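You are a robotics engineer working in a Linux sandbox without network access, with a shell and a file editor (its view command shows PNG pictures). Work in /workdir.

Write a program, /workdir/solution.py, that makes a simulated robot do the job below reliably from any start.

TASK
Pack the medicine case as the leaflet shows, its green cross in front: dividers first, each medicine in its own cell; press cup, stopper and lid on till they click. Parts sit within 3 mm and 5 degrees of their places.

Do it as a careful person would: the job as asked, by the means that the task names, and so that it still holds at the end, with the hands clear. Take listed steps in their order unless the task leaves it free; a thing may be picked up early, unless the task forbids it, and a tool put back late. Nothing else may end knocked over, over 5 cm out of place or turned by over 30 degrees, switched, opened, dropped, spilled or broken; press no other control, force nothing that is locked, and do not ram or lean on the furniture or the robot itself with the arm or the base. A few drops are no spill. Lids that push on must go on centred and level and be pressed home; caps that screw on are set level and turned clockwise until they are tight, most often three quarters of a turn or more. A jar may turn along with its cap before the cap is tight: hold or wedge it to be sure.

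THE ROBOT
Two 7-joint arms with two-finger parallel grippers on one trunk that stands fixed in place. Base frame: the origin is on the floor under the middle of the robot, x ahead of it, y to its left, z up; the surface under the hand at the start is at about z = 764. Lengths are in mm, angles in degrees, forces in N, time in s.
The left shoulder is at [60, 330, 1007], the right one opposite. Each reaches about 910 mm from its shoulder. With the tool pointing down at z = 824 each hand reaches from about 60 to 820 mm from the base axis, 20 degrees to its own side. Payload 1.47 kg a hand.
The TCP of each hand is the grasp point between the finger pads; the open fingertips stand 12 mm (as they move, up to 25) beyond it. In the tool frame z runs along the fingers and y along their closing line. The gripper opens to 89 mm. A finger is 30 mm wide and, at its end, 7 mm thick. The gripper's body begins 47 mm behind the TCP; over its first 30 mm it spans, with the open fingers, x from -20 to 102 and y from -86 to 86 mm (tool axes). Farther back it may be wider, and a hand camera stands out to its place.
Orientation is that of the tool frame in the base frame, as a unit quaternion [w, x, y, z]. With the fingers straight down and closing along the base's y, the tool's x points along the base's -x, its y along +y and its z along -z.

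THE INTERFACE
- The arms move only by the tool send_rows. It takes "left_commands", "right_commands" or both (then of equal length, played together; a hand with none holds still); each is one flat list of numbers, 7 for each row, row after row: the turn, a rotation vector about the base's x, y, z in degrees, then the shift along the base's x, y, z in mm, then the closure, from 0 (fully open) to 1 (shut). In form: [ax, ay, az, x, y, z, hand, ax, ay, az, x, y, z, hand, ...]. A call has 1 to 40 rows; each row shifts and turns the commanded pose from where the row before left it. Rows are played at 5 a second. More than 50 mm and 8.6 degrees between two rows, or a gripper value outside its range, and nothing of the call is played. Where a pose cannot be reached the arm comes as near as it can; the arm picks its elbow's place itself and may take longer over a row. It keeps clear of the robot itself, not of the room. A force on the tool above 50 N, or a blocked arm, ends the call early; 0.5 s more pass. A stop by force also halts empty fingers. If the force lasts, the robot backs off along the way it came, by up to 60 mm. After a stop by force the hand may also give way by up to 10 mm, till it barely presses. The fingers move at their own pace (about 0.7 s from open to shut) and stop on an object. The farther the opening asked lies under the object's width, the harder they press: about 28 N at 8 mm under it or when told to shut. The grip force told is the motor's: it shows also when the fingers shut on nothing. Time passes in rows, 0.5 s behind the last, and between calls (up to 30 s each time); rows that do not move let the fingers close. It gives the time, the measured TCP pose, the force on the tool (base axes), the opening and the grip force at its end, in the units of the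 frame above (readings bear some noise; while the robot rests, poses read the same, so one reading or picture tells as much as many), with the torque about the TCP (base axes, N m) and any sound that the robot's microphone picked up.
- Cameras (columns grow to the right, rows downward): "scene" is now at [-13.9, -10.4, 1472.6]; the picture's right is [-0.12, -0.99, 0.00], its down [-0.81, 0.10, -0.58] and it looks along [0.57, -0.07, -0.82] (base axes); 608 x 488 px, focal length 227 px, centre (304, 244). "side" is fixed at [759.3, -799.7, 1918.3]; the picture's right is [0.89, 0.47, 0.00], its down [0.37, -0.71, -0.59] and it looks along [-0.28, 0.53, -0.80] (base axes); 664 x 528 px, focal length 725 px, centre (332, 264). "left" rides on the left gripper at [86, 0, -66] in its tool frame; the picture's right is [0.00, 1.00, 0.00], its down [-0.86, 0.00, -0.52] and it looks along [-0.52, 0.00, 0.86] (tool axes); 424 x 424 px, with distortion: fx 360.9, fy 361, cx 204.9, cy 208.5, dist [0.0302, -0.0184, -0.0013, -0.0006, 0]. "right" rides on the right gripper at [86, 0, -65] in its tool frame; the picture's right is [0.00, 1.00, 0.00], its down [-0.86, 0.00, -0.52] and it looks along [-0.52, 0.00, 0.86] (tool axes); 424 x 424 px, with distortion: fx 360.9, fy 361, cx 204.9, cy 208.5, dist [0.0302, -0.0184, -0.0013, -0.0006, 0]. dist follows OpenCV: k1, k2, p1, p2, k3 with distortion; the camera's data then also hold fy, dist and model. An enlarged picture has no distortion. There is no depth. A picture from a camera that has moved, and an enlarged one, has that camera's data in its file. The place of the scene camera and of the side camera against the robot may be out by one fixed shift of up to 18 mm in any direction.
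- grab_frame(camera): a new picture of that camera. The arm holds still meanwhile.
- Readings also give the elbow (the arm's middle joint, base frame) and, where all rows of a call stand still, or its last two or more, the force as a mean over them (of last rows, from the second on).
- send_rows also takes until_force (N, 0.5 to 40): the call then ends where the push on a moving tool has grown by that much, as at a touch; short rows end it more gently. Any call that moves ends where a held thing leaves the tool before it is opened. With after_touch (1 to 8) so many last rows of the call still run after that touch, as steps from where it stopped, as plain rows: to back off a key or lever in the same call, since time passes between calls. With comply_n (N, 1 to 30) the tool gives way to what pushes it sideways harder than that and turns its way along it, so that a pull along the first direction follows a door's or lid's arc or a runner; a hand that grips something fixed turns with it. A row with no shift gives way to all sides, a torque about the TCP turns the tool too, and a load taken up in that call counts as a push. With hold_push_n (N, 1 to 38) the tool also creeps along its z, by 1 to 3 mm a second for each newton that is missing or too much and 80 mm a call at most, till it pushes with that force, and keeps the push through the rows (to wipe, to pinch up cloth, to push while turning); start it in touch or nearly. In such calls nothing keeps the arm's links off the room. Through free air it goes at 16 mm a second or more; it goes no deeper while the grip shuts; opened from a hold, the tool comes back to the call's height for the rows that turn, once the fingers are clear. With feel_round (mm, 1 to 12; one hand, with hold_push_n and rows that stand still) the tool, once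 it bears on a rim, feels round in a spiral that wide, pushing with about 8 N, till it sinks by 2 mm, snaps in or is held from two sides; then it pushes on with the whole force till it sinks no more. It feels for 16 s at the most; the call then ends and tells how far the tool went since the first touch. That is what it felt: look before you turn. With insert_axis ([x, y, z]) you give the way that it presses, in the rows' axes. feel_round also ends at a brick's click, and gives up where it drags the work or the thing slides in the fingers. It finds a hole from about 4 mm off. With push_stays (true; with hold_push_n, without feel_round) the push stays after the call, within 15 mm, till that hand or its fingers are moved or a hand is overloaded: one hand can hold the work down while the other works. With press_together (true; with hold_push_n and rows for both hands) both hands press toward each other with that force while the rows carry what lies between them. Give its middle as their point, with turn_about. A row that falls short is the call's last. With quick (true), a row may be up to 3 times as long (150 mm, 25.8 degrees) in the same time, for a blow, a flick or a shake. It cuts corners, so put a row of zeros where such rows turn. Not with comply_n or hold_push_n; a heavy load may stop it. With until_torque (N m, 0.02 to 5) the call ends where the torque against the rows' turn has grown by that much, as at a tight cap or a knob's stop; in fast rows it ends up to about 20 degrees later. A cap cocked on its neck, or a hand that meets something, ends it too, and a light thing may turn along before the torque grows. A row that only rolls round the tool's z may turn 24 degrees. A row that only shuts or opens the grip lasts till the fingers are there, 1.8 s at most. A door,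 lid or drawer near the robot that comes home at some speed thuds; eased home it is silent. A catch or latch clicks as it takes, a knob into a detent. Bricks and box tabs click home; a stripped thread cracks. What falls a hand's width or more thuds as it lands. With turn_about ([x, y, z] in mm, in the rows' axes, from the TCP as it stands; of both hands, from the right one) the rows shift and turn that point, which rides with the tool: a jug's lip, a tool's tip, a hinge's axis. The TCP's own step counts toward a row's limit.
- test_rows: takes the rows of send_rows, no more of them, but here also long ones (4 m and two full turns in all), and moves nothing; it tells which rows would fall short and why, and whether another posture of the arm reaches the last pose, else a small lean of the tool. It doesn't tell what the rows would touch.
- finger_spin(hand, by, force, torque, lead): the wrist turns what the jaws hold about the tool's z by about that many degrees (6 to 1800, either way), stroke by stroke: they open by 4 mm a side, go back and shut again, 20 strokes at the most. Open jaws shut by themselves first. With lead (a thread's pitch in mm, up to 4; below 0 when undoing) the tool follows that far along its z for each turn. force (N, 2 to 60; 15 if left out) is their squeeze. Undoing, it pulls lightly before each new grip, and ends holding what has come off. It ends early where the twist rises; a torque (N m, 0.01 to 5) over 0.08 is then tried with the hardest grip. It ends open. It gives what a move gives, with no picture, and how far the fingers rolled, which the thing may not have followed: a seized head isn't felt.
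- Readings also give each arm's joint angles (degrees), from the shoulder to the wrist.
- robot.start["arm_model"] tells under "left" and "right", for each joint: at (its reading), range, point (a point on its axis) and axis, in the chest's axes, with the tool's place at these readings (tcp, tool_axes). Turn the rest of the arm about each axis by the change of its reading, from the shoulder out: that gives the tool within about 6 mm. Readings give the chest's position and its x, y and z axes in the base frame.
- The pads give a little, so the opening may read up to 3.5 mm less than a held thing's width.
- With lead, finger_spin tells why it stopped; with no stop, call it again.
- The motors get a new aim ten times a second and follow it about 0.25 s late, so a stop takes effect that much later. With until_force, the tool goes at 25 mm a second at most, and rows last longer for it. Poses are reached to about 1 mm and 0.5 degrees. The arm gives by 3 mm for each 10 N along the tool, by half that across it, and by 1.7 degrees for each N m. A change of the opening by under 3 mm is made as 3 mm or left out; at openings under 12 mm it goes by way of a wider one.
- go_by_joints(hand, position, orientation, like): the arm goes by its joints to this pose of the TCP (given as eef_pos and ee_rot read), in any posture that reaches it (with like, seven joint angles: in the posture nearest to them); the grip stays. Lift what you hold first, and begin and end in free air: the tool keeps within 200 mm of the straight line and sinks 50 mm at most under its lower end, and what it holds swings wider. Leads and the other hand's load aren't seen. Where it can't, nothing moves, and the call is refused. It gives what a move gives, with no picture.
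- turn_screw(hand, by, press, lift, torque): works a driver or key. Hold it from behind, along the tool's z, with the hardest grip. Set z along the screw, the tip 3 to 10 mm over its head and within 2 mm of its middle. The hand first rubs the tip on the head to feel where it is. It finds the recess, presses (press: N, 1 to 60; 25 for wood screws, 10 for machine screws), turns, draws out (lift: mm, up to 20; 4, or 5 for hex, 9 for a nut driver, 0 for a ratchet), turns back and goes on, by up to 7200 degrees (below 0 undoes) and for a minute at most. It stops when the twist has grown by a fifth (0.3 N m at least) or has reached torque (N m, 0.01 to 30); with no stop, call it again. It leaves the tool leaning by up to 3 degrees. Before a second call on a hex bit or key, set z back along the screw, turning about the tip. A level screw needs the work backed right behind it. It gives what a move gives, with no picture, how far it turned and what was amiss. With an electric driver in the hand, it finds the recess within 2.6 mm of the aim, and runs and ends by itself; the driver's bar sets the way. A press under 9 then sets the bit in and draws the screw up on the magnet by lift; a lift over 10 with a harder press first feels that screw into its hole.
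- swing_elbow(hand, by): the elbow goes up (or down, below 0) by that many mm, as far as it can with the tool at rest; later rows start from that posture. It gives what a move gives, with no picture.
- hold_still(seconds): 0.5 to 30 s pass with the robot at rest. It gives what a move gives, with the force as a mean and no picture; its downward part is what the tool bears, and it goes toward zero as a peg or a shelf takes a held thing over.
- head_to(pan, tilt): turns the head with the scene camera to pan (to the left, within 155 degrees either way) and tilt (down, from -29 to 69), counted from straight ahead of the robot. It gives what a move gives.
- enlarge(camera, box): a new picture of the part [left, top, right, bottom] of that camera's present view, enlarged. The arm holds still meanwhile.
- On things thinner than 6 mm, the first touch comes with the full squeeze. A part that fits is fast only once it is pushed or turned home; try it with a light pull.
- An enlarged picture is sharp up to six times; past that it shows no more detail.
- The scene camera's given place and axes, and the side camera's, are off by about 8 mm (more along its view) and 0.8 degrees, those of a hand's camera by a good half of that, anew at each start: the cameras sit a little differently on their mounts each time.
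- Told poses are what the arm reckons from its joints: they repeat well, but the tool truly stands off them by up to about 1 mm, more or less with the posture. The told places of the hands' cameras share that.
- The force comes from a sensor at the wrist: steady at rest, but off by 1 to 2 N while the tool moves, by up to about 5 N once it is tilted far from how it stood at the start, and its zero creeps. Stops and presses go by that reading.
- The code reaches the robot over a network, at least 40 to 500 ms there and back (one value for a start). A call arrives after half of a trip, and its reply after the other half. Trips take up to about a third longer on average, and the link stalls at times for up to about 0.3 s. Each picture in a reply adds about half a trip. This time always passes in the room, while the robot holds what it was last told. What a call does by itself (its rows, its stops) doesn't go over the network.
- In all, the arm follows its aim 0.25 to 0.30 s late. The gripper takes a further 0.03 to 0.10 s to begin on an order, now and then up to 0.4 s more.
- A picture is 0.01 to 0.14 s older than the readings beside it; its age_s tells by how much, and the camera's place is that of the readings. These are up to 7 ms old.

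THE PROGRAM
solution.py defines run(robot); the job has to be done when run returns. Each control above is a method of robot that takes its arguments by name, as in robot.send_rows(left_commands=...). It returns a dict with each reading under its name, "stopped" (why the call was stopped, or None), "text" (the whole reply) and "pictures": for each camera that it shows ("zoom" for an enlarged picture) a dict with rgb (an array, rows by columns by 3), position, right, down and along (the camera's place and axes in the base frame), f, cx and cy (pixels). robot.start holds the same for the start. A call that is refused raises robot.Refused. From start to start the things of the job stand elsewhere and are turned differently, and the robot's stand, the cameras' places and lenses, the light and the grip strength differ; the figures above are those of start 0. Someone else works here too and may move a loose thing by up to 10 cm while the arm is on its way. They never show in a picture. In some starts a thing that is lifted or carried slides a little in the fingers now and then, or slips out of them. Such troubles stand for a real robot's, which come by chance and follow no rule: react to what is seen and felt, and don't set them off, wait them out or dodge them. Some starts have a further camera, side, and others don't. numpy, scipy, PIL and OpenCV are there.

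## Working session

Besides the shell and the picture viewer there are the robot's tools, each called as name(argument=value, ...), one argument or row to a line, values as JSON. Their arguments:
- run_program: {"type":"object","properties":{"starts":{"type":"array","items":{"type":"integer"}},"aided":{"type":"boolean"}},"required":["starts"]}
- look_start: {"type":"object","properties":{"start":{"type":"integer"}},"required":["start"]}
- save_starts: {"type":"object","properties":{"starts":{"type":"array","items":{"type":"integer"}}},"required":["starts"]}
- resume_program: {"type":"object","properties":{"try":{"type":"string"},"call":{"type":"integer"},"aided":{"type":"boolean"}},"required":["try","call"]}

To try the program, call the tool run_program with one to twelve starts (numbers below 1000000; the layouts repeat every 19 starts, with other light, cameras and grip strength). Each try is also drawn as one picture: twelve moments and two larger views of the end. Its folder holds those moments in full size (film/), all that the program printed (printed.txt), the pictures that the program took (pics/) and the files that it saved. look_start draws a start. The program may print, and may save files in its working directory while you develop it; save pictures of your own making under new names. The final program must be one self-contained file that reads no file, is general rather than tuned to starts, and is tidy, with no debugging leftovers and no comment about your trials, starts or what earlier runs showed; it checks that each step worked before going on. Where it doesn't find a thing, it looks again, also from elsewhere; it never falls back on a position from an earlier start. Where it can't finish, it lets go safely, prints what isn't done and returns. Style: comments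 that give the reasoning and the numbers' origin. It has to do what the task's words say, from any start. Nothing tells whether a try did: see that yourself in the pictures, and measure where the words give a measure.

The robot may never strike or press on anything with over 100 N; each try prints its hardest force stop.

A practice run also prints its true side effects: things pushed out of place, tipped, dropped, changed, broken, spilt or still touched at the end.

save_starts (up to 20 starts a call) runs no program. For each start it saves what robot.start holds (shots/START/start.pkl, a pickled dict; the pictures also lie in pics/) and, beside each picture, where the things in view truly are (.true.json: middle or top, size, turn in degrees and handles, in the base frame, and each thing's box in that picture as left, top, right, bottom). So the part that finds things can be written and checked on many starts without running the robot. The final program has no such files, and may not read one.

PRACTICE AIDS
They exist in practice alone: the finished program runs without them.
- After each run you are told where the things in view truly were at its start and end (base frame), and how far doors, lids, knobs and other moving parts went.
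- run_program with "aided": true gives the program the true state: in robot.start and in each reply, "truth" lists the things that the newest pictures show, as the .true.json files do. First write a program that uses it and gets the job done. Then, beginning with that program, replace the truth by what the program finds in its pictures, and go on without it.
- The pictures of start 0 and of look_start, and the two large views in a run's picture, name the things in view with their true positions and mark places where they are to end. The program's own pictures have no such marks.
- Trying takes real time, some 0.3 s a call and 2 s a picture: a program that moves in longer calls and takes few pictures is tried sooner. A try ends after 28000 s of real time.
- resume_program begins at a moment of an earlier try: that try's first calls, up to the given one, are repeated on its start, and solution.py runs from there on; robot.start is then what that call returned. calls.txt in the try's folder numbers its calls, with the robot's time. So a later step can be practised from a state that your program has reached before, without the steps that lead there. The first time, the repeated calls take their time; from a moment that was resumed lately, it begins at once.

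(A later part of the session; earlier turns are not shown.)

```bash
cd /workdir && cat src/g_cell.py
```

```text
# ----------------------------------------------------------------- getting about and looking

TABLE = 764.0               # as the task tells; only the first look for the case counts on it
CLEAR = 15.0                # what free travel keeps from everything
LINK_RADIUS = 58.0

# Other people's things stand round the work, so the hands keep out of these blocks (case's frame):
# baskets on the left, odds and ends behind, and tools, a tool box and a cloth on the right.
CLUTTER = Shape(box(3000, (540, 1500), (-500, 200)), box((330, 1500), (540, 1500), (-500, 450)),
                box((400, 1500), 3000, (-500, 300)), box((110, 1500), (-1500, -470), (-500, 35)),
                box((230, 1500), (-1500, -660), (-500, 300)), box(3000, (-1500, -680), (-500, 60)))
WORK_AREA = box((-200, 340), (-600, 490), (-100, 200))      # the board, and as far as a part may roll

# Spots to look down on, so close that two views show each part; farther out if one is missing.
SURVEY = [(130, 270), (-30, 220), (130, 60), (-70, -10),
          (-60, -170), (170, -190), (60, -290), (170, -400), (-60, -330), (-40, -480)]
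WIDER = [(0, 0), (280, -300), (70, -530), (-110, 350), (220, 350), (40, 420)]


def case_in(view, level, starts=()):
    """The case's pose in one view, and how well it fits: a pale oblong with dark wood round it."""
    grain, yaws = 3.0, range(-90, 90, 6)
    xs, ys = np.meshgrid(np.arange(250, 900, grain), np.arange(-450, 450, grain), indexing="ij")
    pixels = view.project(np.dstack([xs, ys, np.full(xs.shape, level + RIM)]))
    pale = sample(view.rgb.min(2), pixels) * view.contains(pixels)
    offsets, scores, starts = np.dstack(np.mgrid[-48:49, -48:49]) * grain, [], list(starts)
    for yaw in yaws:
        beyond = (np.abs(offsets @ turn(Z, yaw)[:2, :2]) - CASE.points.max(0)[:2]).max(2)
        inside, ring = beyond < 0, (beyond > 6) & (beyond < 30)
        scores.append(cv2.filter2D(pale, -1, np.float32(inside / inside.sum() - ring / ring.sum())))
    scores = np.array(scores)
    for _ in range(3):      # the leaflet and the robot's shoulders are pale as well
        k, i, j = np.unravel_index(scores.argmax(), scores.shape)
        scores[:, np.hypot(xs - xs[i, j], ys - ys[i, j]) < 90] = 0
        starts += [pose([xs[i, j], ys[i, j], level], turn(Z, yaws[k] + more)) for more in (-4, 4)]
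    rough = [fit(CASE, T, [view], free(14, 14, 1, 5))[0] for T in starts]
    return max((fit(CASE, T, [view], free(2, 3, 1, 1)) for T in rough), key=lambda item: item[1])


class Workcell:
    """What is known of the scene, and the means to move about in it and to look at it."""

    def __init__(self, robot):
        self.link = Link(robot)
        self.arms = [Arm(self.link, "left"), Arm(self.link, "right")]
        self.parts = leaflet_steps()
        self.case = None        # its pose, with x pointing away from the robot
        self.front = None       # half a turn if the green cross is on its far wall, else none
        self.furniture = []
        self.parked_bodies = {arm: arm.body(arm.posture(self.parked(arm))) for arm in self.arms}

    @property
    def table(self):
        return self.case[2, 3] - BOARD_STEP

    def other(self, arm):
        return self.arms[arm is self.arms[0]]

    def arms_by_distance(self, point):
        return sorted(self.arms, key=lambda arm: np.linalg.norm(arm.shoulder - point))

    def things(self, *without):
        """All that is known to stand on the table."""
        without += tuple(arm.held for arm in self.arms)
        return ([(CASE, self.case)] + self.furniture
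                + [part.thing for part in self.parts if part.pose is not None and part not in without])

    def obstacles(self, *without):
        return [(GROUND, self.case), (CLUTTER, self.case)] + self.things(*without)

    # ---- travel

    def room(self, arm, T, joints, obstacles, opening=None, enough=CLEAR):
        """How near the arm at T comes to the obstacles; with its load, unless `opening` is given."""
        points = gripper(round(opening or arm.opening))[2]
        if arm.held and not opening:
            points = np.vstack([points, apply(arm.in_hand, arm.held.shape.surface)])
        bones = arm.bones(joints)[1:4]
        along = np.vstack([np.linspace(a, b, n) for a, b, n in zip(bones, bones[1:], (9, 3))])
        enough = clearance(along, obstacles, enough + LINK_RADIUS) - LINK_RADIUS
        return clearance(apply(T, points), obstacles, enough)

    def is_clear(self, arm, way, ends, obstacles):
        """Whether there is room at each (pose, joints) of a way. Close to the way's `ends`, each
        a point with the room that the arm has there, it can't be much more than that."""
        def needed(T):
            return min(CLEAR, *(room - 1.5 + 0.06 * np.linalg.norm(T[:3, 3] - end) for end, room in ends))

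        return all(self.room(arm, T, joints, obstacles) >= needed(T) for T, joints in way)

    def follow(self, arm, keys, obstacles):
        """Goes through the key poses, evenly in the joints, if that way is clear; else False."""
        postures = [arm.posture(T, margin=0) for T in keys]
        if postures[0] is None:
            postures[0] = arm.reading("joint angles")
        if any(joints is None for joints in postures):
            return False
        ends = [(keys[k][:3, 3], self.room(arm, keys[k], postures[k], obstacles)) for k in (0, -1)]
        legs = [arm.way(*leg) for leg in zip(postures, postures[1:], keys[1:])]
        if not self.is_clear(arm, sum(legs, []), ends, obstacles):
            return False
        for leg, end, T in zip(legs, postures[1:], keys[1:]):
            # Under rows the arm picks its own elbow, and on a long way winds itself up. So it goes
            # by its joints, in hops short enough to leave the robot no cause for a detour.
            way, change = arm.way(arm.reading("joint angles"), end, T), end - arm.reading("joint angles")
            if np.abs(change).max() > 20 and self.is_clear(arm, way, ends, obstacles):
                for hop in np.array_split(range(len(way)), int(np.abs(change[:6]).max() / 40) + 1):
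                    if not arm.go_by_joints(*way[hop[-1]]):
                        arm.move(*[way[k][0] for k in hop])
            else:
                arm.move(*[T for T, _ in leg])
        return True

    def routes(self, arm, goal):
        """Ways to the goal, as key poses: straight, then ever higher, then by the arm's own side."""
        def raised(T, height):
            T = shifted(T, Z * max(height - T[2, 3], 0))
            inward = unit((arm.shoulder - T[:3, 3]) * [1, 1, 0])
            return shifted(T, inward * 1.3 * max(arm.stretch(T) - LONGEST_REACH, 0))

        yield [arm.aim, goal]
        heights = self.case[2, 3] + np.array([105, 130, 155, 180, 205, 240, 310])
        for height in heights[0 if arm.held else 2:]:
            if height > min(arm.aim[2, 3], goal[2, 3]):
                yield [arm.aim, raised(arm.aim, height), raised(goal, height), goal]
        for height in heights[-3:]:
            hub = pose([380, arm.side * 280, height], pointing_down(0))
            yield [arm.aim, raised(arm.aim, height), hub, raised(goal, height), goal]

    def travel(self, arm, goal, alone=True):
        """Takes the arm to the goal through free air; if it is to be `alone`, parks the other first."""
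        if alone:
            self.park(self.other(arm))
        obstacles = self.obstacles() + [self.other(arm).body()]
        if not any(self.follow(arm, keys, obstacles) for keys in self.routes(arm, goal)):
            raise Trouble(f"there is no clear way for the {arm.name} arm")

    def park(self, arm):
        """Parks the arm; if the other one blocks it, that one goes first."""
        other, goal = self.other(arm), self.parked(arm)
        if np.allclose(arm.aim, goal, atol=0.1):
            return
        with contextlib.suppress(Trouble):
            return self.travel(arm, goal, alone=False)
        with contextlib.suppress(Trouble):
            self.travel(other, self.parked(other), alone=False)
            return self.travel(arm, goal, alone=False)
        # The models of the arms are generous; the robot itself knows best how near they may come.
        if not any(self.follow(arm, keys, self.obstacles()) for keys in self.routes(arm, goal)):
            arm.move(shifted(arm.aim, Z * 40), step=5, touch=6)
            raise Trouble(f"the {arm.name} arm could not be parked")

    @staticmethod
    def parked(arm):
        """High at the arm's own side, out of the head camera's view and the other arm's way."""
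        return pose([330, arm.side * 470, 1090], pointing_down(arm.side * 20))

    # ---- pictures

    def picture(self, arm, zoom=1.0):
        """The middle of the hand camera's view; an enlarged picture comes without distortion."""
        edge = round(212 * (1 - 1 / max(zoom, 1)))
        reply = self.link.call("enlarge", camera=arm.name, box=[edge, edge, 424 - edge, 424 - edge])
        grippers = [(gripper(round(a.opening))[a is not arm], a.pose) for a in self.arms]
        return View(reply["pictures"]["zoom"], arm.camera, grippers)

    def face(self, arm, points, distance, slant, cost=lambda sight: 0, screens=(), beside=()):
        """Turns the arm's camera on the points from about `slant` degrees off the vertical.

        Of the poses in reach it takes the one that needs little motion, has few of the points
        behind the `screens`, and has a low `cost` for its line of sight. The other arm is parked
        for it, unless `beside` tells the room that it takes up.
        """
        middle, options = (points.min(0) + points.max(0)) / 2, []
        obstacles = self.obstacles() + list(beside or [self.parked_bodies[self.other(arm)]])
        for yaw, lean in itertools.product(range(0, 360, 15), range(-24, 70, 11)):
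            R = pointing_down(yaw, lean)
            sight = R @ CAMERA_ALONG
            T = pose(middle - sight * distance - R @ CAMERA_AT, R)
            if arm.stretch(T) < LONGEST_REACH:
                step = difference(T, arm.aim)
                options.append((((angle_between(sight, -Z) - slant) / 18) ** 2 + cost(sight)
                                + np.linalg.norm(step[:3]) / 500 + np.linalg.norm(step[3:]) / 200
                                + 4 * hidden(middle - sight * distance, points, screens, 0).mean(), T))
        tries = 0
        for _, T in sorted(options, key=lambda item: item[0]):
            joints = arm.posture(T)
            if joints is not None and self.room(arm, T, joints, obstacles, enough=30) >= 30:
                try:
                    return self.travel(arm, T, alone=not beside)
                except Trouble:
                    tries += 1
                    if tries == 4:
                        break
        raise Trouble(f"the {arm.name} camera has no place to look from")

    def look_down_on(self, spot):
        """A wide view of a spot on the table, by the nearer hand."""
        point = np.r_[spot[:2], self.case[2, 3]]
        arm = self.arms_by_distance(point)[0]
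        self.open_wide(arm)
        self.face(arm, point[None], 400, 10)
        return self.picture(arm)

    # ---- learning the scene

    def get_ready(self):
        """Parks the arms, finds the case and the leaflet, and calibrates the hand cameras."""
        for arm in self.arms:
            arm.open_to(FULL_OPENING)
            arm.move(pose(self.parked(arm)[:3, 3], arm.aim[:3, :3]))
            arm.go_by_joints(self.parked(arm), arm.posture(self.parked(arm)))
        head = self.find_case()
        self.find_leaflet(head)
        views, poses = zip(*[look for arm in self.arms for look in self.look_at_case(arm)])
        seen_by_head, self.case = self.case, calibrate(CASE, views, poses)
        for arm in self.arms:
            arm.aim = arm.camera.offset @ arm.aim
        head.camera.offset = self.case @ inverse(seen_by_head)
        self.find_leaflet(head)
        self.front = max((pose(R=turn(Z, yaw)) for yaw in (0, 180)), key=lambda front: max(
            sample(v.mask("green"), v.project(apply(self.case @ front, CROSS))[None]).mean() for v in views))

    def find_case(self):
        """Finds the case roughly, with the head camera, and returns that view."""
        for pan, box_ in ((0, [130, 120, 480, 400]), (20, [100, 90, 510, 420]), (-20, [100, 90, 510, 420])):
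            self.link.call("head_to", pan=pan, tilt=50)
            view = View(self.link.call("enlarge", camera="scene", box=box_)["pictures"]["zoom"],
                        Camera("scene"))
            T, edges = case_in(view, TABLE + BOARD_STEP)
            if edges > 0.45:
                self.case = pose(T[:3, 3], turn(Z, heading(T[:3, 0])))
                view.camera.white, view.masks = self.white_in([view], [T]), {}
                return view
        raise Trouble("the case was not found")

    @staticmethod
    def white_in(views, poses):
        """The colour of the empty case's floor."""
        floor = Shape(box(60, 150, (4, 5)))
        return np.median(np.vstack([view.rgb[view.silhouette([(floor, T)]) > 0]
                                    for view, T in zip(views, poses)]), axis=0)

    def find_leaflet(self, view):
        """The leaflet's stand is the one tall thing near the parts; it faces the robot from behind."""
        starts = [pose(self.case[:3, 3] + [x, y, -BOARD_STEP])
                  for x in (330, 370, 410) for y in range(-90, 100, 45)]
        fits = [fit(LEAFLET, T, [view], free(24, 0, 0, 7)) for T in starts]
        T = max(fits, key=lambda item: item[1])[0]
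        self.furniture = [(LEAFLET, fit(LEAFLET, T, [view], free(4, 2, 0.5, 2))[0])]

    def look_at_case(self, arm):
        """Views of the empty case from all round, each with the case's pose as it shows there."""
        middle = apply(self.case, Z * 15)
        ahead, views, poses = heading(middle - arm.shoulder), [], []
        for yaw, lean in ((140, 0), (75, 10), (0, 50), (0, 20), (-75, 15), (-140, 5)):
            for more in (0, 10, -10, 20, -20):
                R = pointing_down(ahead + arm.side * yaw, lean + more)
                T = pose(middle - R @ (CAMERA_ALONG * 300 + CAMERA_AT), R)
                joints = arm.posture(T)
                if joints is not None and self.room(arm, T, joints, self.obstacles(), enough=50) >= 50:
                    self.travel(arm, T)
                    view = self.picture(arm, 1.2 if views else 1)
                    T, edges = case_in(view, TABLE + BOARD_STEP, poses + [self.case])
                    self.note("calib", None, T[:3, 3], round(edges * 100))
                    if edges > 0.66:
                        views.append(view)
                        poses.append(T)
                        middle = apply(T, Z * 15)
                    break
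        if len(views) < 3:
            raise Trouble(f"the {arm.name} camera could not be calibrated")
        arm.camera.white = self.white_in(views, poses)
        self.park(arm)
        return zip(views, poses)

    def follow_case(self, views, more=()):
        """The case has some 3 mm of play, which is also how thick its walls are: try all round."""
        others = self.things()[1:] + list(more)
        fits = [fit(CASE, shifted(self.case, by), views, free(2.5, 0.7, 0, 0.6), others)
                for by in (0 * X, 3 * X, -3 * X, 3 * Y, -3 * Y)]
        T, edges = max(fits, key=lambda item: item[1])
        if edges > 0.6:
            for part in self.parts:     # what is in it has come along
                if part.packed and part.pose is not None:
                    part.pose = T @ inverse(self.case) @ part.pose
            self.case = T
            for view in views:      # so that all is measured against the case, whichever arm looks
                seen, edges = fit(CASE, T, [view], free(1.5, 1, 0, 0.3), others, search=False)
                if edges > 0.6:
                    view.error = T @ inverse(seen) @ view.error

    # ---- finding the parts

    def closer_fit(self, part, T, views):
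        """The best Sighting of the part about the pose T, however it may stand, lie or lean."""
        others = self.things(part)
        starts = guesses(part, apply(T, part.marker.middle), views, others, self.case, True)
        return best_fit(part, [T] + [T for _, T in starts], views, others)

    def sighting(self, part, views, reach):
        """The likeliest Sighting of the part within `reach` of where it was last seen, if any."""
        def worth(s):       # what only one view shows is less sure: pale patches pass for white parts
            return merit(s) + 0.15 * min(s.seen, 2)

        others = self.things(part)
        known = [t for t in self.things() if t[0] is not CASE or part.colour == "white"]
        spots, found = list(part.ruled_out), []
        for view in views:
            for near in blobs(part, view, known, self.case[2, 3] + 0.8 * part.marker.middle[2]):
                if (all(np.linalg.norm((near - spot)[:2]) > 20 for spot in spots)
                        and (reach is None or np.linalg.norm(near - part.last_seen) < reach)
                        and WORK_AREA.distance(apply(inverse(self.case), near)) < 0):
                    spots.append(near)
                    found += guesses(part, near, views, others, self.case, False)[:1]
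        starts = [T for score, T in sorted(found, key=lambda item: -item[0]) if score > 0.33]
        sightings = [best_fit(part, [T], views, others) for T in starts[:4] + part.hunches]
        sightings = [s for s in sightings if s.seen > 0.5 and not impossible(part, s, others, self.case)]
        best = max(sightings, key=worth, default=None)
        if best and 0.6 < merit(best) < 1.0:
            best = max(best, self.closer_fit(part, best.pose, views), key=worth)
        return best

    def adopt(self, part, sighting):
        self.note("stock", part, sighting)
        part.pose, part.last_seen = sighting.pose, apply(sighting.pose, part.shape.middle)
        part.hunches = []
        part.sure = 9 if tilt(part.pose) < 30 and not part.fell else 0    # nobody stands it on its head

    def take_stock(self, views):
        """Looks for the loose parts in these views: the missing ones, and any that has been moved.

        Known things are blanked out, so the order runs from the plainest to those that a piece of
        another part could pass for.
        """
        loose = [p for p in self.parts if not p.packed and all(p is not a.held for a in self.arms)]
        for part in sorted(loose, key=lambda p: (p.colour == "white", -p.shape.radius)):
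            others, least, reach = self.things(part), 0.78, None
            if part.pose is not None:
                old = judge(part, part.pose, views, others)
                if merit(old) < 0.6 and old.seen > 0.5:
                    old = best_fit(part, [part.pose], views, others)
                if old.seen > 0.9 and old.colour < 0.15 and old.edges < 0.35:
                    part.pose = None
                else:
                    least, reach = max(1.0, merit(old) + 0.1), 130      # things get moved by 100 mm
            if part.pose is None or old.seen > 0.3:
                best = self.sighting(part, views, reach)
                if best and merit(best) > least:
                    self.adopt(part, best)
                    self.add_rack(part, views)

    def add_rack(self, part, views):
        """A divider can't stand by itself: where one does from the first, there is a rack."""
        if part.rack and not part.tried and tilt(part.pose) < 12:
            T = pose([*part.pose[:2, 3], self.case[2, 3]], turn(Z, heading(part.pose[:3, 0])))
            part.pose = fit(part.shape, T, views, free(4, 0, 0, 2), [(part.rack, T)])[0]
            self.furniture = [t for t in self.furniture if t[0] is not part.rack] + [(part.rack, part.pose)]

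    def search(self, part):
        """Looks for a missing part, from where it was last seen outward.

        Only when nothing clearly is the part, is a faint likeness worth a closer look.
        """
        last = self.case[:3, 3] if part.last_seen is None else part.last_seen
        spots = [last] + [apply(self.case, [*spot, 0]) for spot in SURVEY + WIDER]
        views, found = [], []
        for spot in sorted(spots, key=lambda spot: np.linalg.norm((spot - last)[:2])):
            with contextlib.suppress(Trouble):
                views.append(self.look_down_on(spot))
                self.take_stock(views[-4:])
                if part.pose is not None:
                    return
                found += filter(None, [self.sighting(part, views[-4:], None)])
        if found:       # and what falls comes down near where it was let go
            return self.adopt(part, max(found, key=lambda s: merit(s) - np.linalg.norm(s.pose[:3, 3] - last) / 900))
        part.ruled_out = []
        raise Trouble(f"the {part.name} was not found")

    def look_round(self, points, distance, count, screens, cost=lambda sight: 0, zoom=1.0):
        """Views of the points from `count` different sides, by the nearer hand."""
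        arm, views = self.arms_by_distance(points.mean(0))[0], []

        def costs(sight):
            return cost(sight) + sum(max(0, 50 - angle_between(sight, v.pose[:3, 2])) for v in views) / 10

        self.open_wide(arm)
        for _ in range(count):
            self.face(arm, points, distance, 33, costs, screens)
            views.append(self.picture(arm, zoom))
        return views

    def measure(self, part):
        """Measures a part from close by; False if it isn't where it was thought to be.

        Two sides are enough, unless it is in doubt which way up the part is.
        """
        def edge_on(sight):
            return (part.kind == "divider") * 6 * max(0, 0.35 - abs(sight @ part.pose[:3, 0]))

        near = apply(part.pose, part.marker.middle)
        views = self.look_round(apply(part.pose, part.shape.surface[::7]), 200 + 1.1 * part.shape.radius,
                                2 if part.sure > 0.2 else 4, self.things(part), edge_on)
        if in_case(self.case, near):
            self.follow_case(views)
        best, others = self.closer_fit(part, part.pose, views), self.things(part)
        there = (convincing(best) and not impossible(part, best, others, self.case)
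                 and sum(judge(part, best.pose, [v], others).edges > 0.3 for v in views) >= 2)
        self.note("measure", part, best, there)
        if there:
            part.pose = right_way_up(part, best.pose, views, others)
            part.last_seen, part.ruled_out = apply(part.pose, part.shape.middle), []
            if tilt(part.pose) != tilt(best.pose): self.note("flipped", part, tilt(part.pose), round(part.sure, 2))
        else:
            part.pose, part.hunches = None, []
            part.ruled_out += [near] * (merit(best) < 0.85)
        self.take_stock(views)
        return there

    def open_wide(self, arm):
        """Opens the empty fingers out of the camera's view, higher up if there is no room here."""
        for rise in (0, 30, 60) * (arm.asked < FULL_OPENING - 1):
            T = shifted(arm.aim, Z * rise)
            joints = arm.posture(T, margin=0)
            if joints is not None and self.room(arm, T, joints, self.obstacles(), FULL_OPENING) > 8:
                if rise:
                    arm.move(T)
                return arm.open_to(FULL_OPENING)

    def locate(self, part):
        for _ in range(6):
            if part.pose is None:
                self.search(part)
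            if self.measure(part):
                return
        raise Trouble(f"the {part.name} could not be measured")

    def find_strays(self):
        """A part that isn't known can't be kept clear of: looks once for each that is missing."""
        for part in self.parts:
            if part.pose is None and not part.packed and not part.missed:
                try:
                    self.locate(part)
                except Trouble:
                    part.missed = True

    def note(self, *what):
        pass
```

```bash
cd /workdir && sed -n 1,300p src/h_job.py
```

```text
# ------------------------------------------------------------------------- choosing the grip

HOVER = 45.0                # takes the fingertips clear of any part that they held
APART = 170.0               # from so far back along its tool, a hand comes to the other one

# A tool pose at a part: its cost, the pose, the part's pose (as turned) and the fingers' opening.
Stance = collections.namedtuple("Stance", "cost tool at opening")
# How to move a part: the arm, its hold, its Stance for taking, and where the part is to go.
Plan = collections.namedtuple("Plan", "cost arm hold take goal")


def way_out(tool):
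    """Upward, as nearly as the fingers can go without moving sideways against the part."""
    return unit(Z - tool[:3, 1] * tool[2, 1])


def lean_cost(tools):
    """A tool works best pointing down and closing level; past 76 and 46 degrees it is no use."""
    lean = np.degrees(np.arccos(np.clip(-tools[..., 2, 2], -1, 1)))
    slope = np.degrees(np.arcsin(np.clip(np.abs(tools[..., 2, 1]), 0, 1)))
    return np.where((lean < 76) & (slope < 46), (lean / 22) ** 1.5 + (slope / 10) ** 2, np.inf)


def alike(part, T):
    """The poses that the part's symmetry makes the same as T."""
    if part.kind == "round" and tilt(T) > 0.5:      # so that at one of them the fingers close level
        T = T @ pose(R=turn(Z, heading(T[2, :2])))
    return T @ part.symmetries


def resting(part, R, spot):
    """The part turned by R, with its middle over the spot and its lowest point as high as that."""
    middle = R @ part.shape.middle
    return pose(spot - [middle[0], middle[1], (part.shape.points @ R[2]).min()], R)


class Planner(Workcell):

    def goal(self, part):
        return (self.case @ self.front if part.base is None else part.base.pose) @ part.goal

    def stance(self, arm, part, T, hold, grip, obstacles, bound=np.inf, lift=HOVER):
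        """The best Stance, if one costs less than `bound`, to have the part at T in this grip."""
        ats = alike(part, T)
        costs, best = lean_cost(ats @ grip), None
        fences = [(CLUTTER, self.case), self.parked_bodies[self.other(arm)]]
        for k in np.argsort(costs):
            if costs[k] >= bound:
                break
            tool = ats[k] @ grip
            joints = arm.posture(tool)
            if joints is None:
                continue
            # What has been tried before is less promising than something new.
            cost = costs[k] + arm.strain(tool, joints) + 1.5 * sum(
                np.linalg.norm(difference(tool, earlier)) < 12 for earlier in part.tried)
            above = shifted(tool, way_out(tool) * lift)
            joints_above = arm.posture(above) if cost < bound else None
            if joints_above is None or self.room(arm, above, joints_above, fences, 60, 25) < 25:
                continue
            # The fingers open 9 mm a side where they can, else less; while the opening is small,
            # their tips stand lower.
            for extra, penalty in ((18, 0), (9, 1), (5, 2.5)):
                opening, room = min(max(hold.width + extra, 14), FULL_OPENING), 6
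                for rise, width in ((0, hold.width), (0, opening), (20, opening), (40, opening)):
                    if room > 1.2 and cost + penalty + 0.5 * (6 - room) < bound:
                        T = shifted(tool, way_out(tool) * rise)
                        room = self.room(arm, T, joints, obstacles, width, room)
                if room > 1.2 and cost + penalty + 0.5 * (6 - room) < bound:
                    best = Stance(cost + penalty + 0.5 * (6 - room), tool, ats[k], opening)
                    bound = best.cost
        return best

    def plans(self, part, T, goals, arms):
        """For each goal that the part can be brought to from T, the best Plan; None is mid-air."""
        obstacles, ats = self.obstacles(part), alike(part, T)
        ways = [(hold.cost + 3 * (arm is not arms[0]), arm, hold, grip)
                for arm in arms for hold, grip in part.grips]
        floor = np.array([cost + lean_cost(ats @ grip).min() for cost, _, _, grip in ways])

        @functools.lru_cache(maxsize=None)
        def take(k):
            return self.stance(ways[k][1], part, T, *ways[k][2:], obstacles)

        for goal in goals:
            best, bound = None, np.inf
            least = floor + [0 if goal is None else lean_cost(alike(part, goal) @ w[3]).min() for w in ways]
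            for k in np.argsort(least):
                if least[k] >= bound:
                    break
                if take(k):
                    cost, arm, hold, grip = ways[k]
                    cost += take(k).cost
                    if goal is not None:
                        put = self.stance(arm, part, goal, hold, grip, obstacles, bound - cost, lift=100)
                        cost += put.cost if put else np.inf
                    if cost < bound:
                        best, bound = Plan(cost, arm, hold, take(k), goal), cost
            if best:
                yield best

    def free_spots(self, part, near):
        """Points on the board with room round them, the nearest first."""
        things = self.things(part)
        spots = [apply(self.case, [x, y, 0]) for x in range(-70, 190, 35) for y in range(-375, 380, 50)]
        spots = [p for p in spots if clearance(p[None] + Z * 10, things, 150) > part.shape.radius + 15]
        return sorted(spots, key=lambda p: np.linalg.norm(p - near))

    def ways_home(self, part):
        """Plans that bring the part to its place, or else into a better pose for that, best first."""
        near = apply(part.pose, part.shape.middle)
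        arms = self.arms_by_distance(near)
        handy = np.array([480, arms[0].side * 230, near[2]])    # where that arm can lean every way
        spots = self.free_spots(part, (near + handy) / 2)[:28:2]
        direct = list(self.plans(part, part.pose, [self.goal(part)], arms))
        yield from (plan for plan in direct if plan.cost < 9 or tilt(part.pose) < 45)
        if part.kind != "divider":
            for plan in self.plans(part, part.pose, [pose(spot) for spot in spots], arms):
                if any(self.plans(part, plan.goal, [self.goal(part)], arms)):
                    yield plan
        yield from direct
        if part.kind in ("round", "carton") and tilt(part.pose) > 10:
            sides = [turn(Z, yaw) @ turn(axis, 90) for axis in (Y, X) for yaw in range(0, 360, 45)]
            lying = [resting(part, R, spot) for spot in spots[::3] for R in sides]
            for plan in self.plans(part, part.pose, lying, arms):
                spot = np.r_[apply(plan.goal, part.shape.middle)[:2], self.case[2, 3]]
                if any(self.plans(part, plan.goal, [pose(spot)], arms)):
                    yield plan
            handier = [resting(part, part.pose[:3, :3], spot) for spot in self.free_spots(part, handy)[:8]
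                       if np.linalg.norm(spot - handy) < np.linalg.norm(near - handy) - 60]
            yield from self.plans(part, part.pose, handier, arms)
        if tilt(part.pose) > 10:
            yield from self.plans(part, part.pose, [None], arms)

    def meeting(self, giver):
        """Where one hand shall offer its part to the other: its pose, and the other's hold and grip."""
        part, taker, obstacles = giver.held, self.other(giver), self.obstacles()
        hand = [(gripper(round(giver.opening + 18))[1], inverse(giver.in_hand))]
        grips, options = [], []
        for hold, grip in part.grips:
            put = self.stance(taker, part, self.goal(part), hold, grip, obstacles, lift=100)
            grips += [(put.cost + hold.cost, hold, g) for g in part.symmetries @ grip if put and all(
                clearance(apply(g @ pose(-Z * back), gripper(round(width))[2]), hand, 9) > 8
                for back, width in ((0, hold.width + 18), (HOVER, FULL_OPENING)))]
        # Each hand leans in from its own side, above a free spot.
        middle = np.array([450, 0, self.case[2, 3]])
        spots = self.free_spots(part, middle)[:12:4] + [middle]
        for (k, spot), height, yaw, lean, roll in itertools.product(
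                enumerate(spots), (130, 200), (-30, 0, 30), (35, 45, 55), range(0, 360, 30)):
            offer = pose(spot + Z * height, pointing_down(taker.side * 90 + yaw, lean) @ turn(Z, roll))
            for cost, hold, grip in grips:
                tool = offer @ giver.in_hand @ grip
                options.append((cost + k + height / 60 + angle_between(tool[:3, 2], giver.side * Y - Z) / 10,
                                offer, tool, hold, grip))
        for _, offer, tool, hold, grip in sorted(options, key=lambda item: item[0])[:1500]:
            far = tool @ pose(-Z * APART)
            poses = ((giver, offer), (giver, offer @ pose(-Z * APART)), (taker, tool), (taker, far))
            joints = [arm.posture(T) for arm, T in poses]
            if (all(j is not None for j in joints)
                    and all(self.room(arm, T, j, obstacles, enough=25) >= 25 for (arm, T), j in zip(poses, joints))
                    and self.room(taker, far, joints[3], [giver.body(joints[0])], FULL_OPENING, 25) >= 25):
                return offer, hold, grip
        raise Trouble(f"the {part.name} can't be handed over")


# ---------------------------------------------------------------------------------- the job

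NEAR_ENOUGH, STRAIGHT_ENOUGH = 2.0, 3.5     # of the 3 mm and 5 degrees; the rest is for measuring
HARDEST_PUSH = 46.5                         # push fits take up to 45 N; at 50 N the robot stops
ROUNDS_A_PART, ROUNDS_IN_ALL = 16, 100      # a slip and standing the part up again take three


class Job(Planner):

    reviewed = False        # whether the medicines have been checked since anything last fell

    # ---- taking

    def close_on(self, arm, part, hold, stance):
        """Goes in from where the hand hovers and closes the fingers; backs out if that goes wrong."""
        hover = arm.aim
        arm.open_to(stance.opening)
        met = arm.bumps(stance.tool)
        if not met:
            if hold.bite < 0:
                arm.move(stance.tool @ pose(Z * 6), step=1, touch=2.5)
            arm.open_to(hold.width - hold.squeeze)
        self.note("closed", part, met, arm.opening, float(arm.reading("gripper_force")), difference(arm.pose, stance.tool))
        if met or not arm.grips(hold):
            arm.open_to(stance.opening)
            arm.move(hover, step=15)
            raise Trouble(f"the fingers did not get hold of the {part.name}")
        arm.held, arm.hold, arm.in_hand = part, hold, inverse(arm.aim) @ stance.at

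    def take(self, part, plan):
        arm, tool = plan.arm, plan.take.tool
        part.tried.append(tool)
        self.open_wide(arm)
        self.travel(arm, shifted(tool, way_out(tool) * HOVER))
        # A last look from just above: someone may have moved it.
        view, others = self.picture(arm), self.things(part)
        seen = judge(part, fit(part.shape, part.pose, [view], free(3, 0.5, 0, 1), others)[0], [view], others)
        self.note("hover", part, seen)
        if merit(seen) < 0.55 or gap_between(part, seen.pose, part.pose) > 3:
            raise Trouble(f"the {part.name} is not where it was")
        self.close_on(arm, part, plan.hold, plan.take)
        part.packed = False
        arm.move(shifted(tool, Z * 8), shifted(tool, Z * 16), shifted(tool, Z * HOVER), step=15)

    def hand_over(self, giver):
        """Passes the held part to the other hand, and returns that arm."""
        part, taker = giver.held, self.other(giver)
        offer, hold, grip = self.meeting(giver)
        self.travel(giver, offer)
        self.open_wide(taker)
        self.travel(taker, offer @ giver.in_hand @ grip @ pose(-Z * APART), alone=False)
        far = taker.aim
        try:
            self.measure_held(giver, self.both_views(giver, zoom=1))
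            at = giver.pose @ giver.in_hand
            taker.move(at @ grip @ pose(-Z * HOVER), step=20)
            at = fit(part.shape, at, [self.picture(taker)], free(1.5, 1.5, 0.5, 0.5), self.things())[0]
            self.close_on(taker, part, hold, Stance(0, at @ grip, at, hold.width + 18))
        except Trouble:
            taker.move(far, step=20)
            raise
        giver.held = None
        giver.open_to(giver.hold.width + 18)
        giver.move(giver.aim @ pose(-Z * 20), giver.aim @ pose(-Z * APART), step=20)
        self.park(giver)
        return taker

    # ---- placing

    def watch(self, arm, goal):
        """Brings the other hand's camera to see the held part from the side; returns its zoom."""
        part, tool = arm.held, goal @ inverse(arm.in_hand)
        points = np.vstack([apply(shifted(goal, Z * z), part.shape.surface[::7]) for z in (part.entry, 80)])
        screens = self.things() + [(gripper(round(arm.opening))[1], shifted(tool, Z * 80))]

        def cost(sight):    # a view along that of the holding hand, or edge on, adds nothing
            return (max(0, 60 - angle_between(sight, tool[:3, :3] @ CAMERA_ALONG)) / 9
                    + (part.kind == "divider") * 12 * max(0, 0.45 - abs(sight @ goal[:3, 0])))

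        beside = [arm.body(), arm.body(arm.posture(tool, margin=0))]
        self.open_wide(self.other(arm))
        for distance in (420, 520):
            try:
                self.face(self.other(arm), points, distance, 52, cost, screens, beside)
                return 0.55 * distance / (part.shape.radius + 45)
            except Trouble:
                pass
        return None

    def both_views(self, arm, zoom):
        return [self.picture(arm)] + ([self.picture(self.other(arm), zoom)] if zoom else [])

    def measure_held(self, arm, views):
        """Finds how the part sits in the fingers now. Between the pads it can slide and swing."""
        part, tool, others = arm.held, arm.pose, self.things()
        freedom = np.kron(np.eye(2), tool[:3, :3]) * [4, 1.2, 4, 1, 5, 1]

        def fitted(in_hand):
            return judge(part, fit(part.shape, tool @ in_hand, views, freedom, others)[0], views, others)

        best = fitted(arm.in_hand)
        slid = difference(inverse(tool) @ best.pose, arm.in_hand)
        if best.edges < 0.5 or np.abs(slid).max() > 2.5:
            pivot = pose(apply(arm.in_hand, arm.hold.point))
            for x, z, swing in itertools.product((-6, 0, 6), (0, 7), (-24, -12, 0, 12, 24)):
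                start = nudged(pivot, np.array([x, 0, z, 0, swing, 0])) @ inverse(pivot) @ arm.in_hand
                best = max(best, fitted(start), key=merit)
        self.note("held", part, best, difference(inverse(tool) @ best.pose, arm.in_hand))
        if merit(best) < 0.55 or not arm.grips(arm.hold):
            raise Trouble(f"the {part.name} is not to be seen in the fingers")
        arm.in_hand = inverse(tool) @ best.pose

    def line_up(self, arm, zoom, put, turned):
        """The tool's pose that sets the held part down truly; `turned` is None for a free spot.

        What the part goes onto is refitted in the same views, so that the arms' errors cancel.
        """
        part, views = arm.held, self.both_views(arm, zoom)
        if turned is not None:
            self.follow_case(views, [(part.shape, arm.pose @ arm.in_hand)])
        self.measure_held(arm, views)
        if turned is None:
            return put.at @ inverse(arm.in_hand)
        if part.base:
            others = self.things(part.base) + [(part.shape, arm.pose @ arm.in_hand)]
            part.base.pose = fit(*part.base.thing, views, free(2, 0.3, 0, 0), others)[0]
        return self.goal(part) @ turned @ inverse(arm.in_hand)

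    def slide_down(self, arm, tool, enough):
        """Lowers the held part by feel, till it is less than `enough` above `tool` or gets no farther.

        Where it rubs on its guides, the hand gives way to their push and goes on. Returns the
        height that is left.
```

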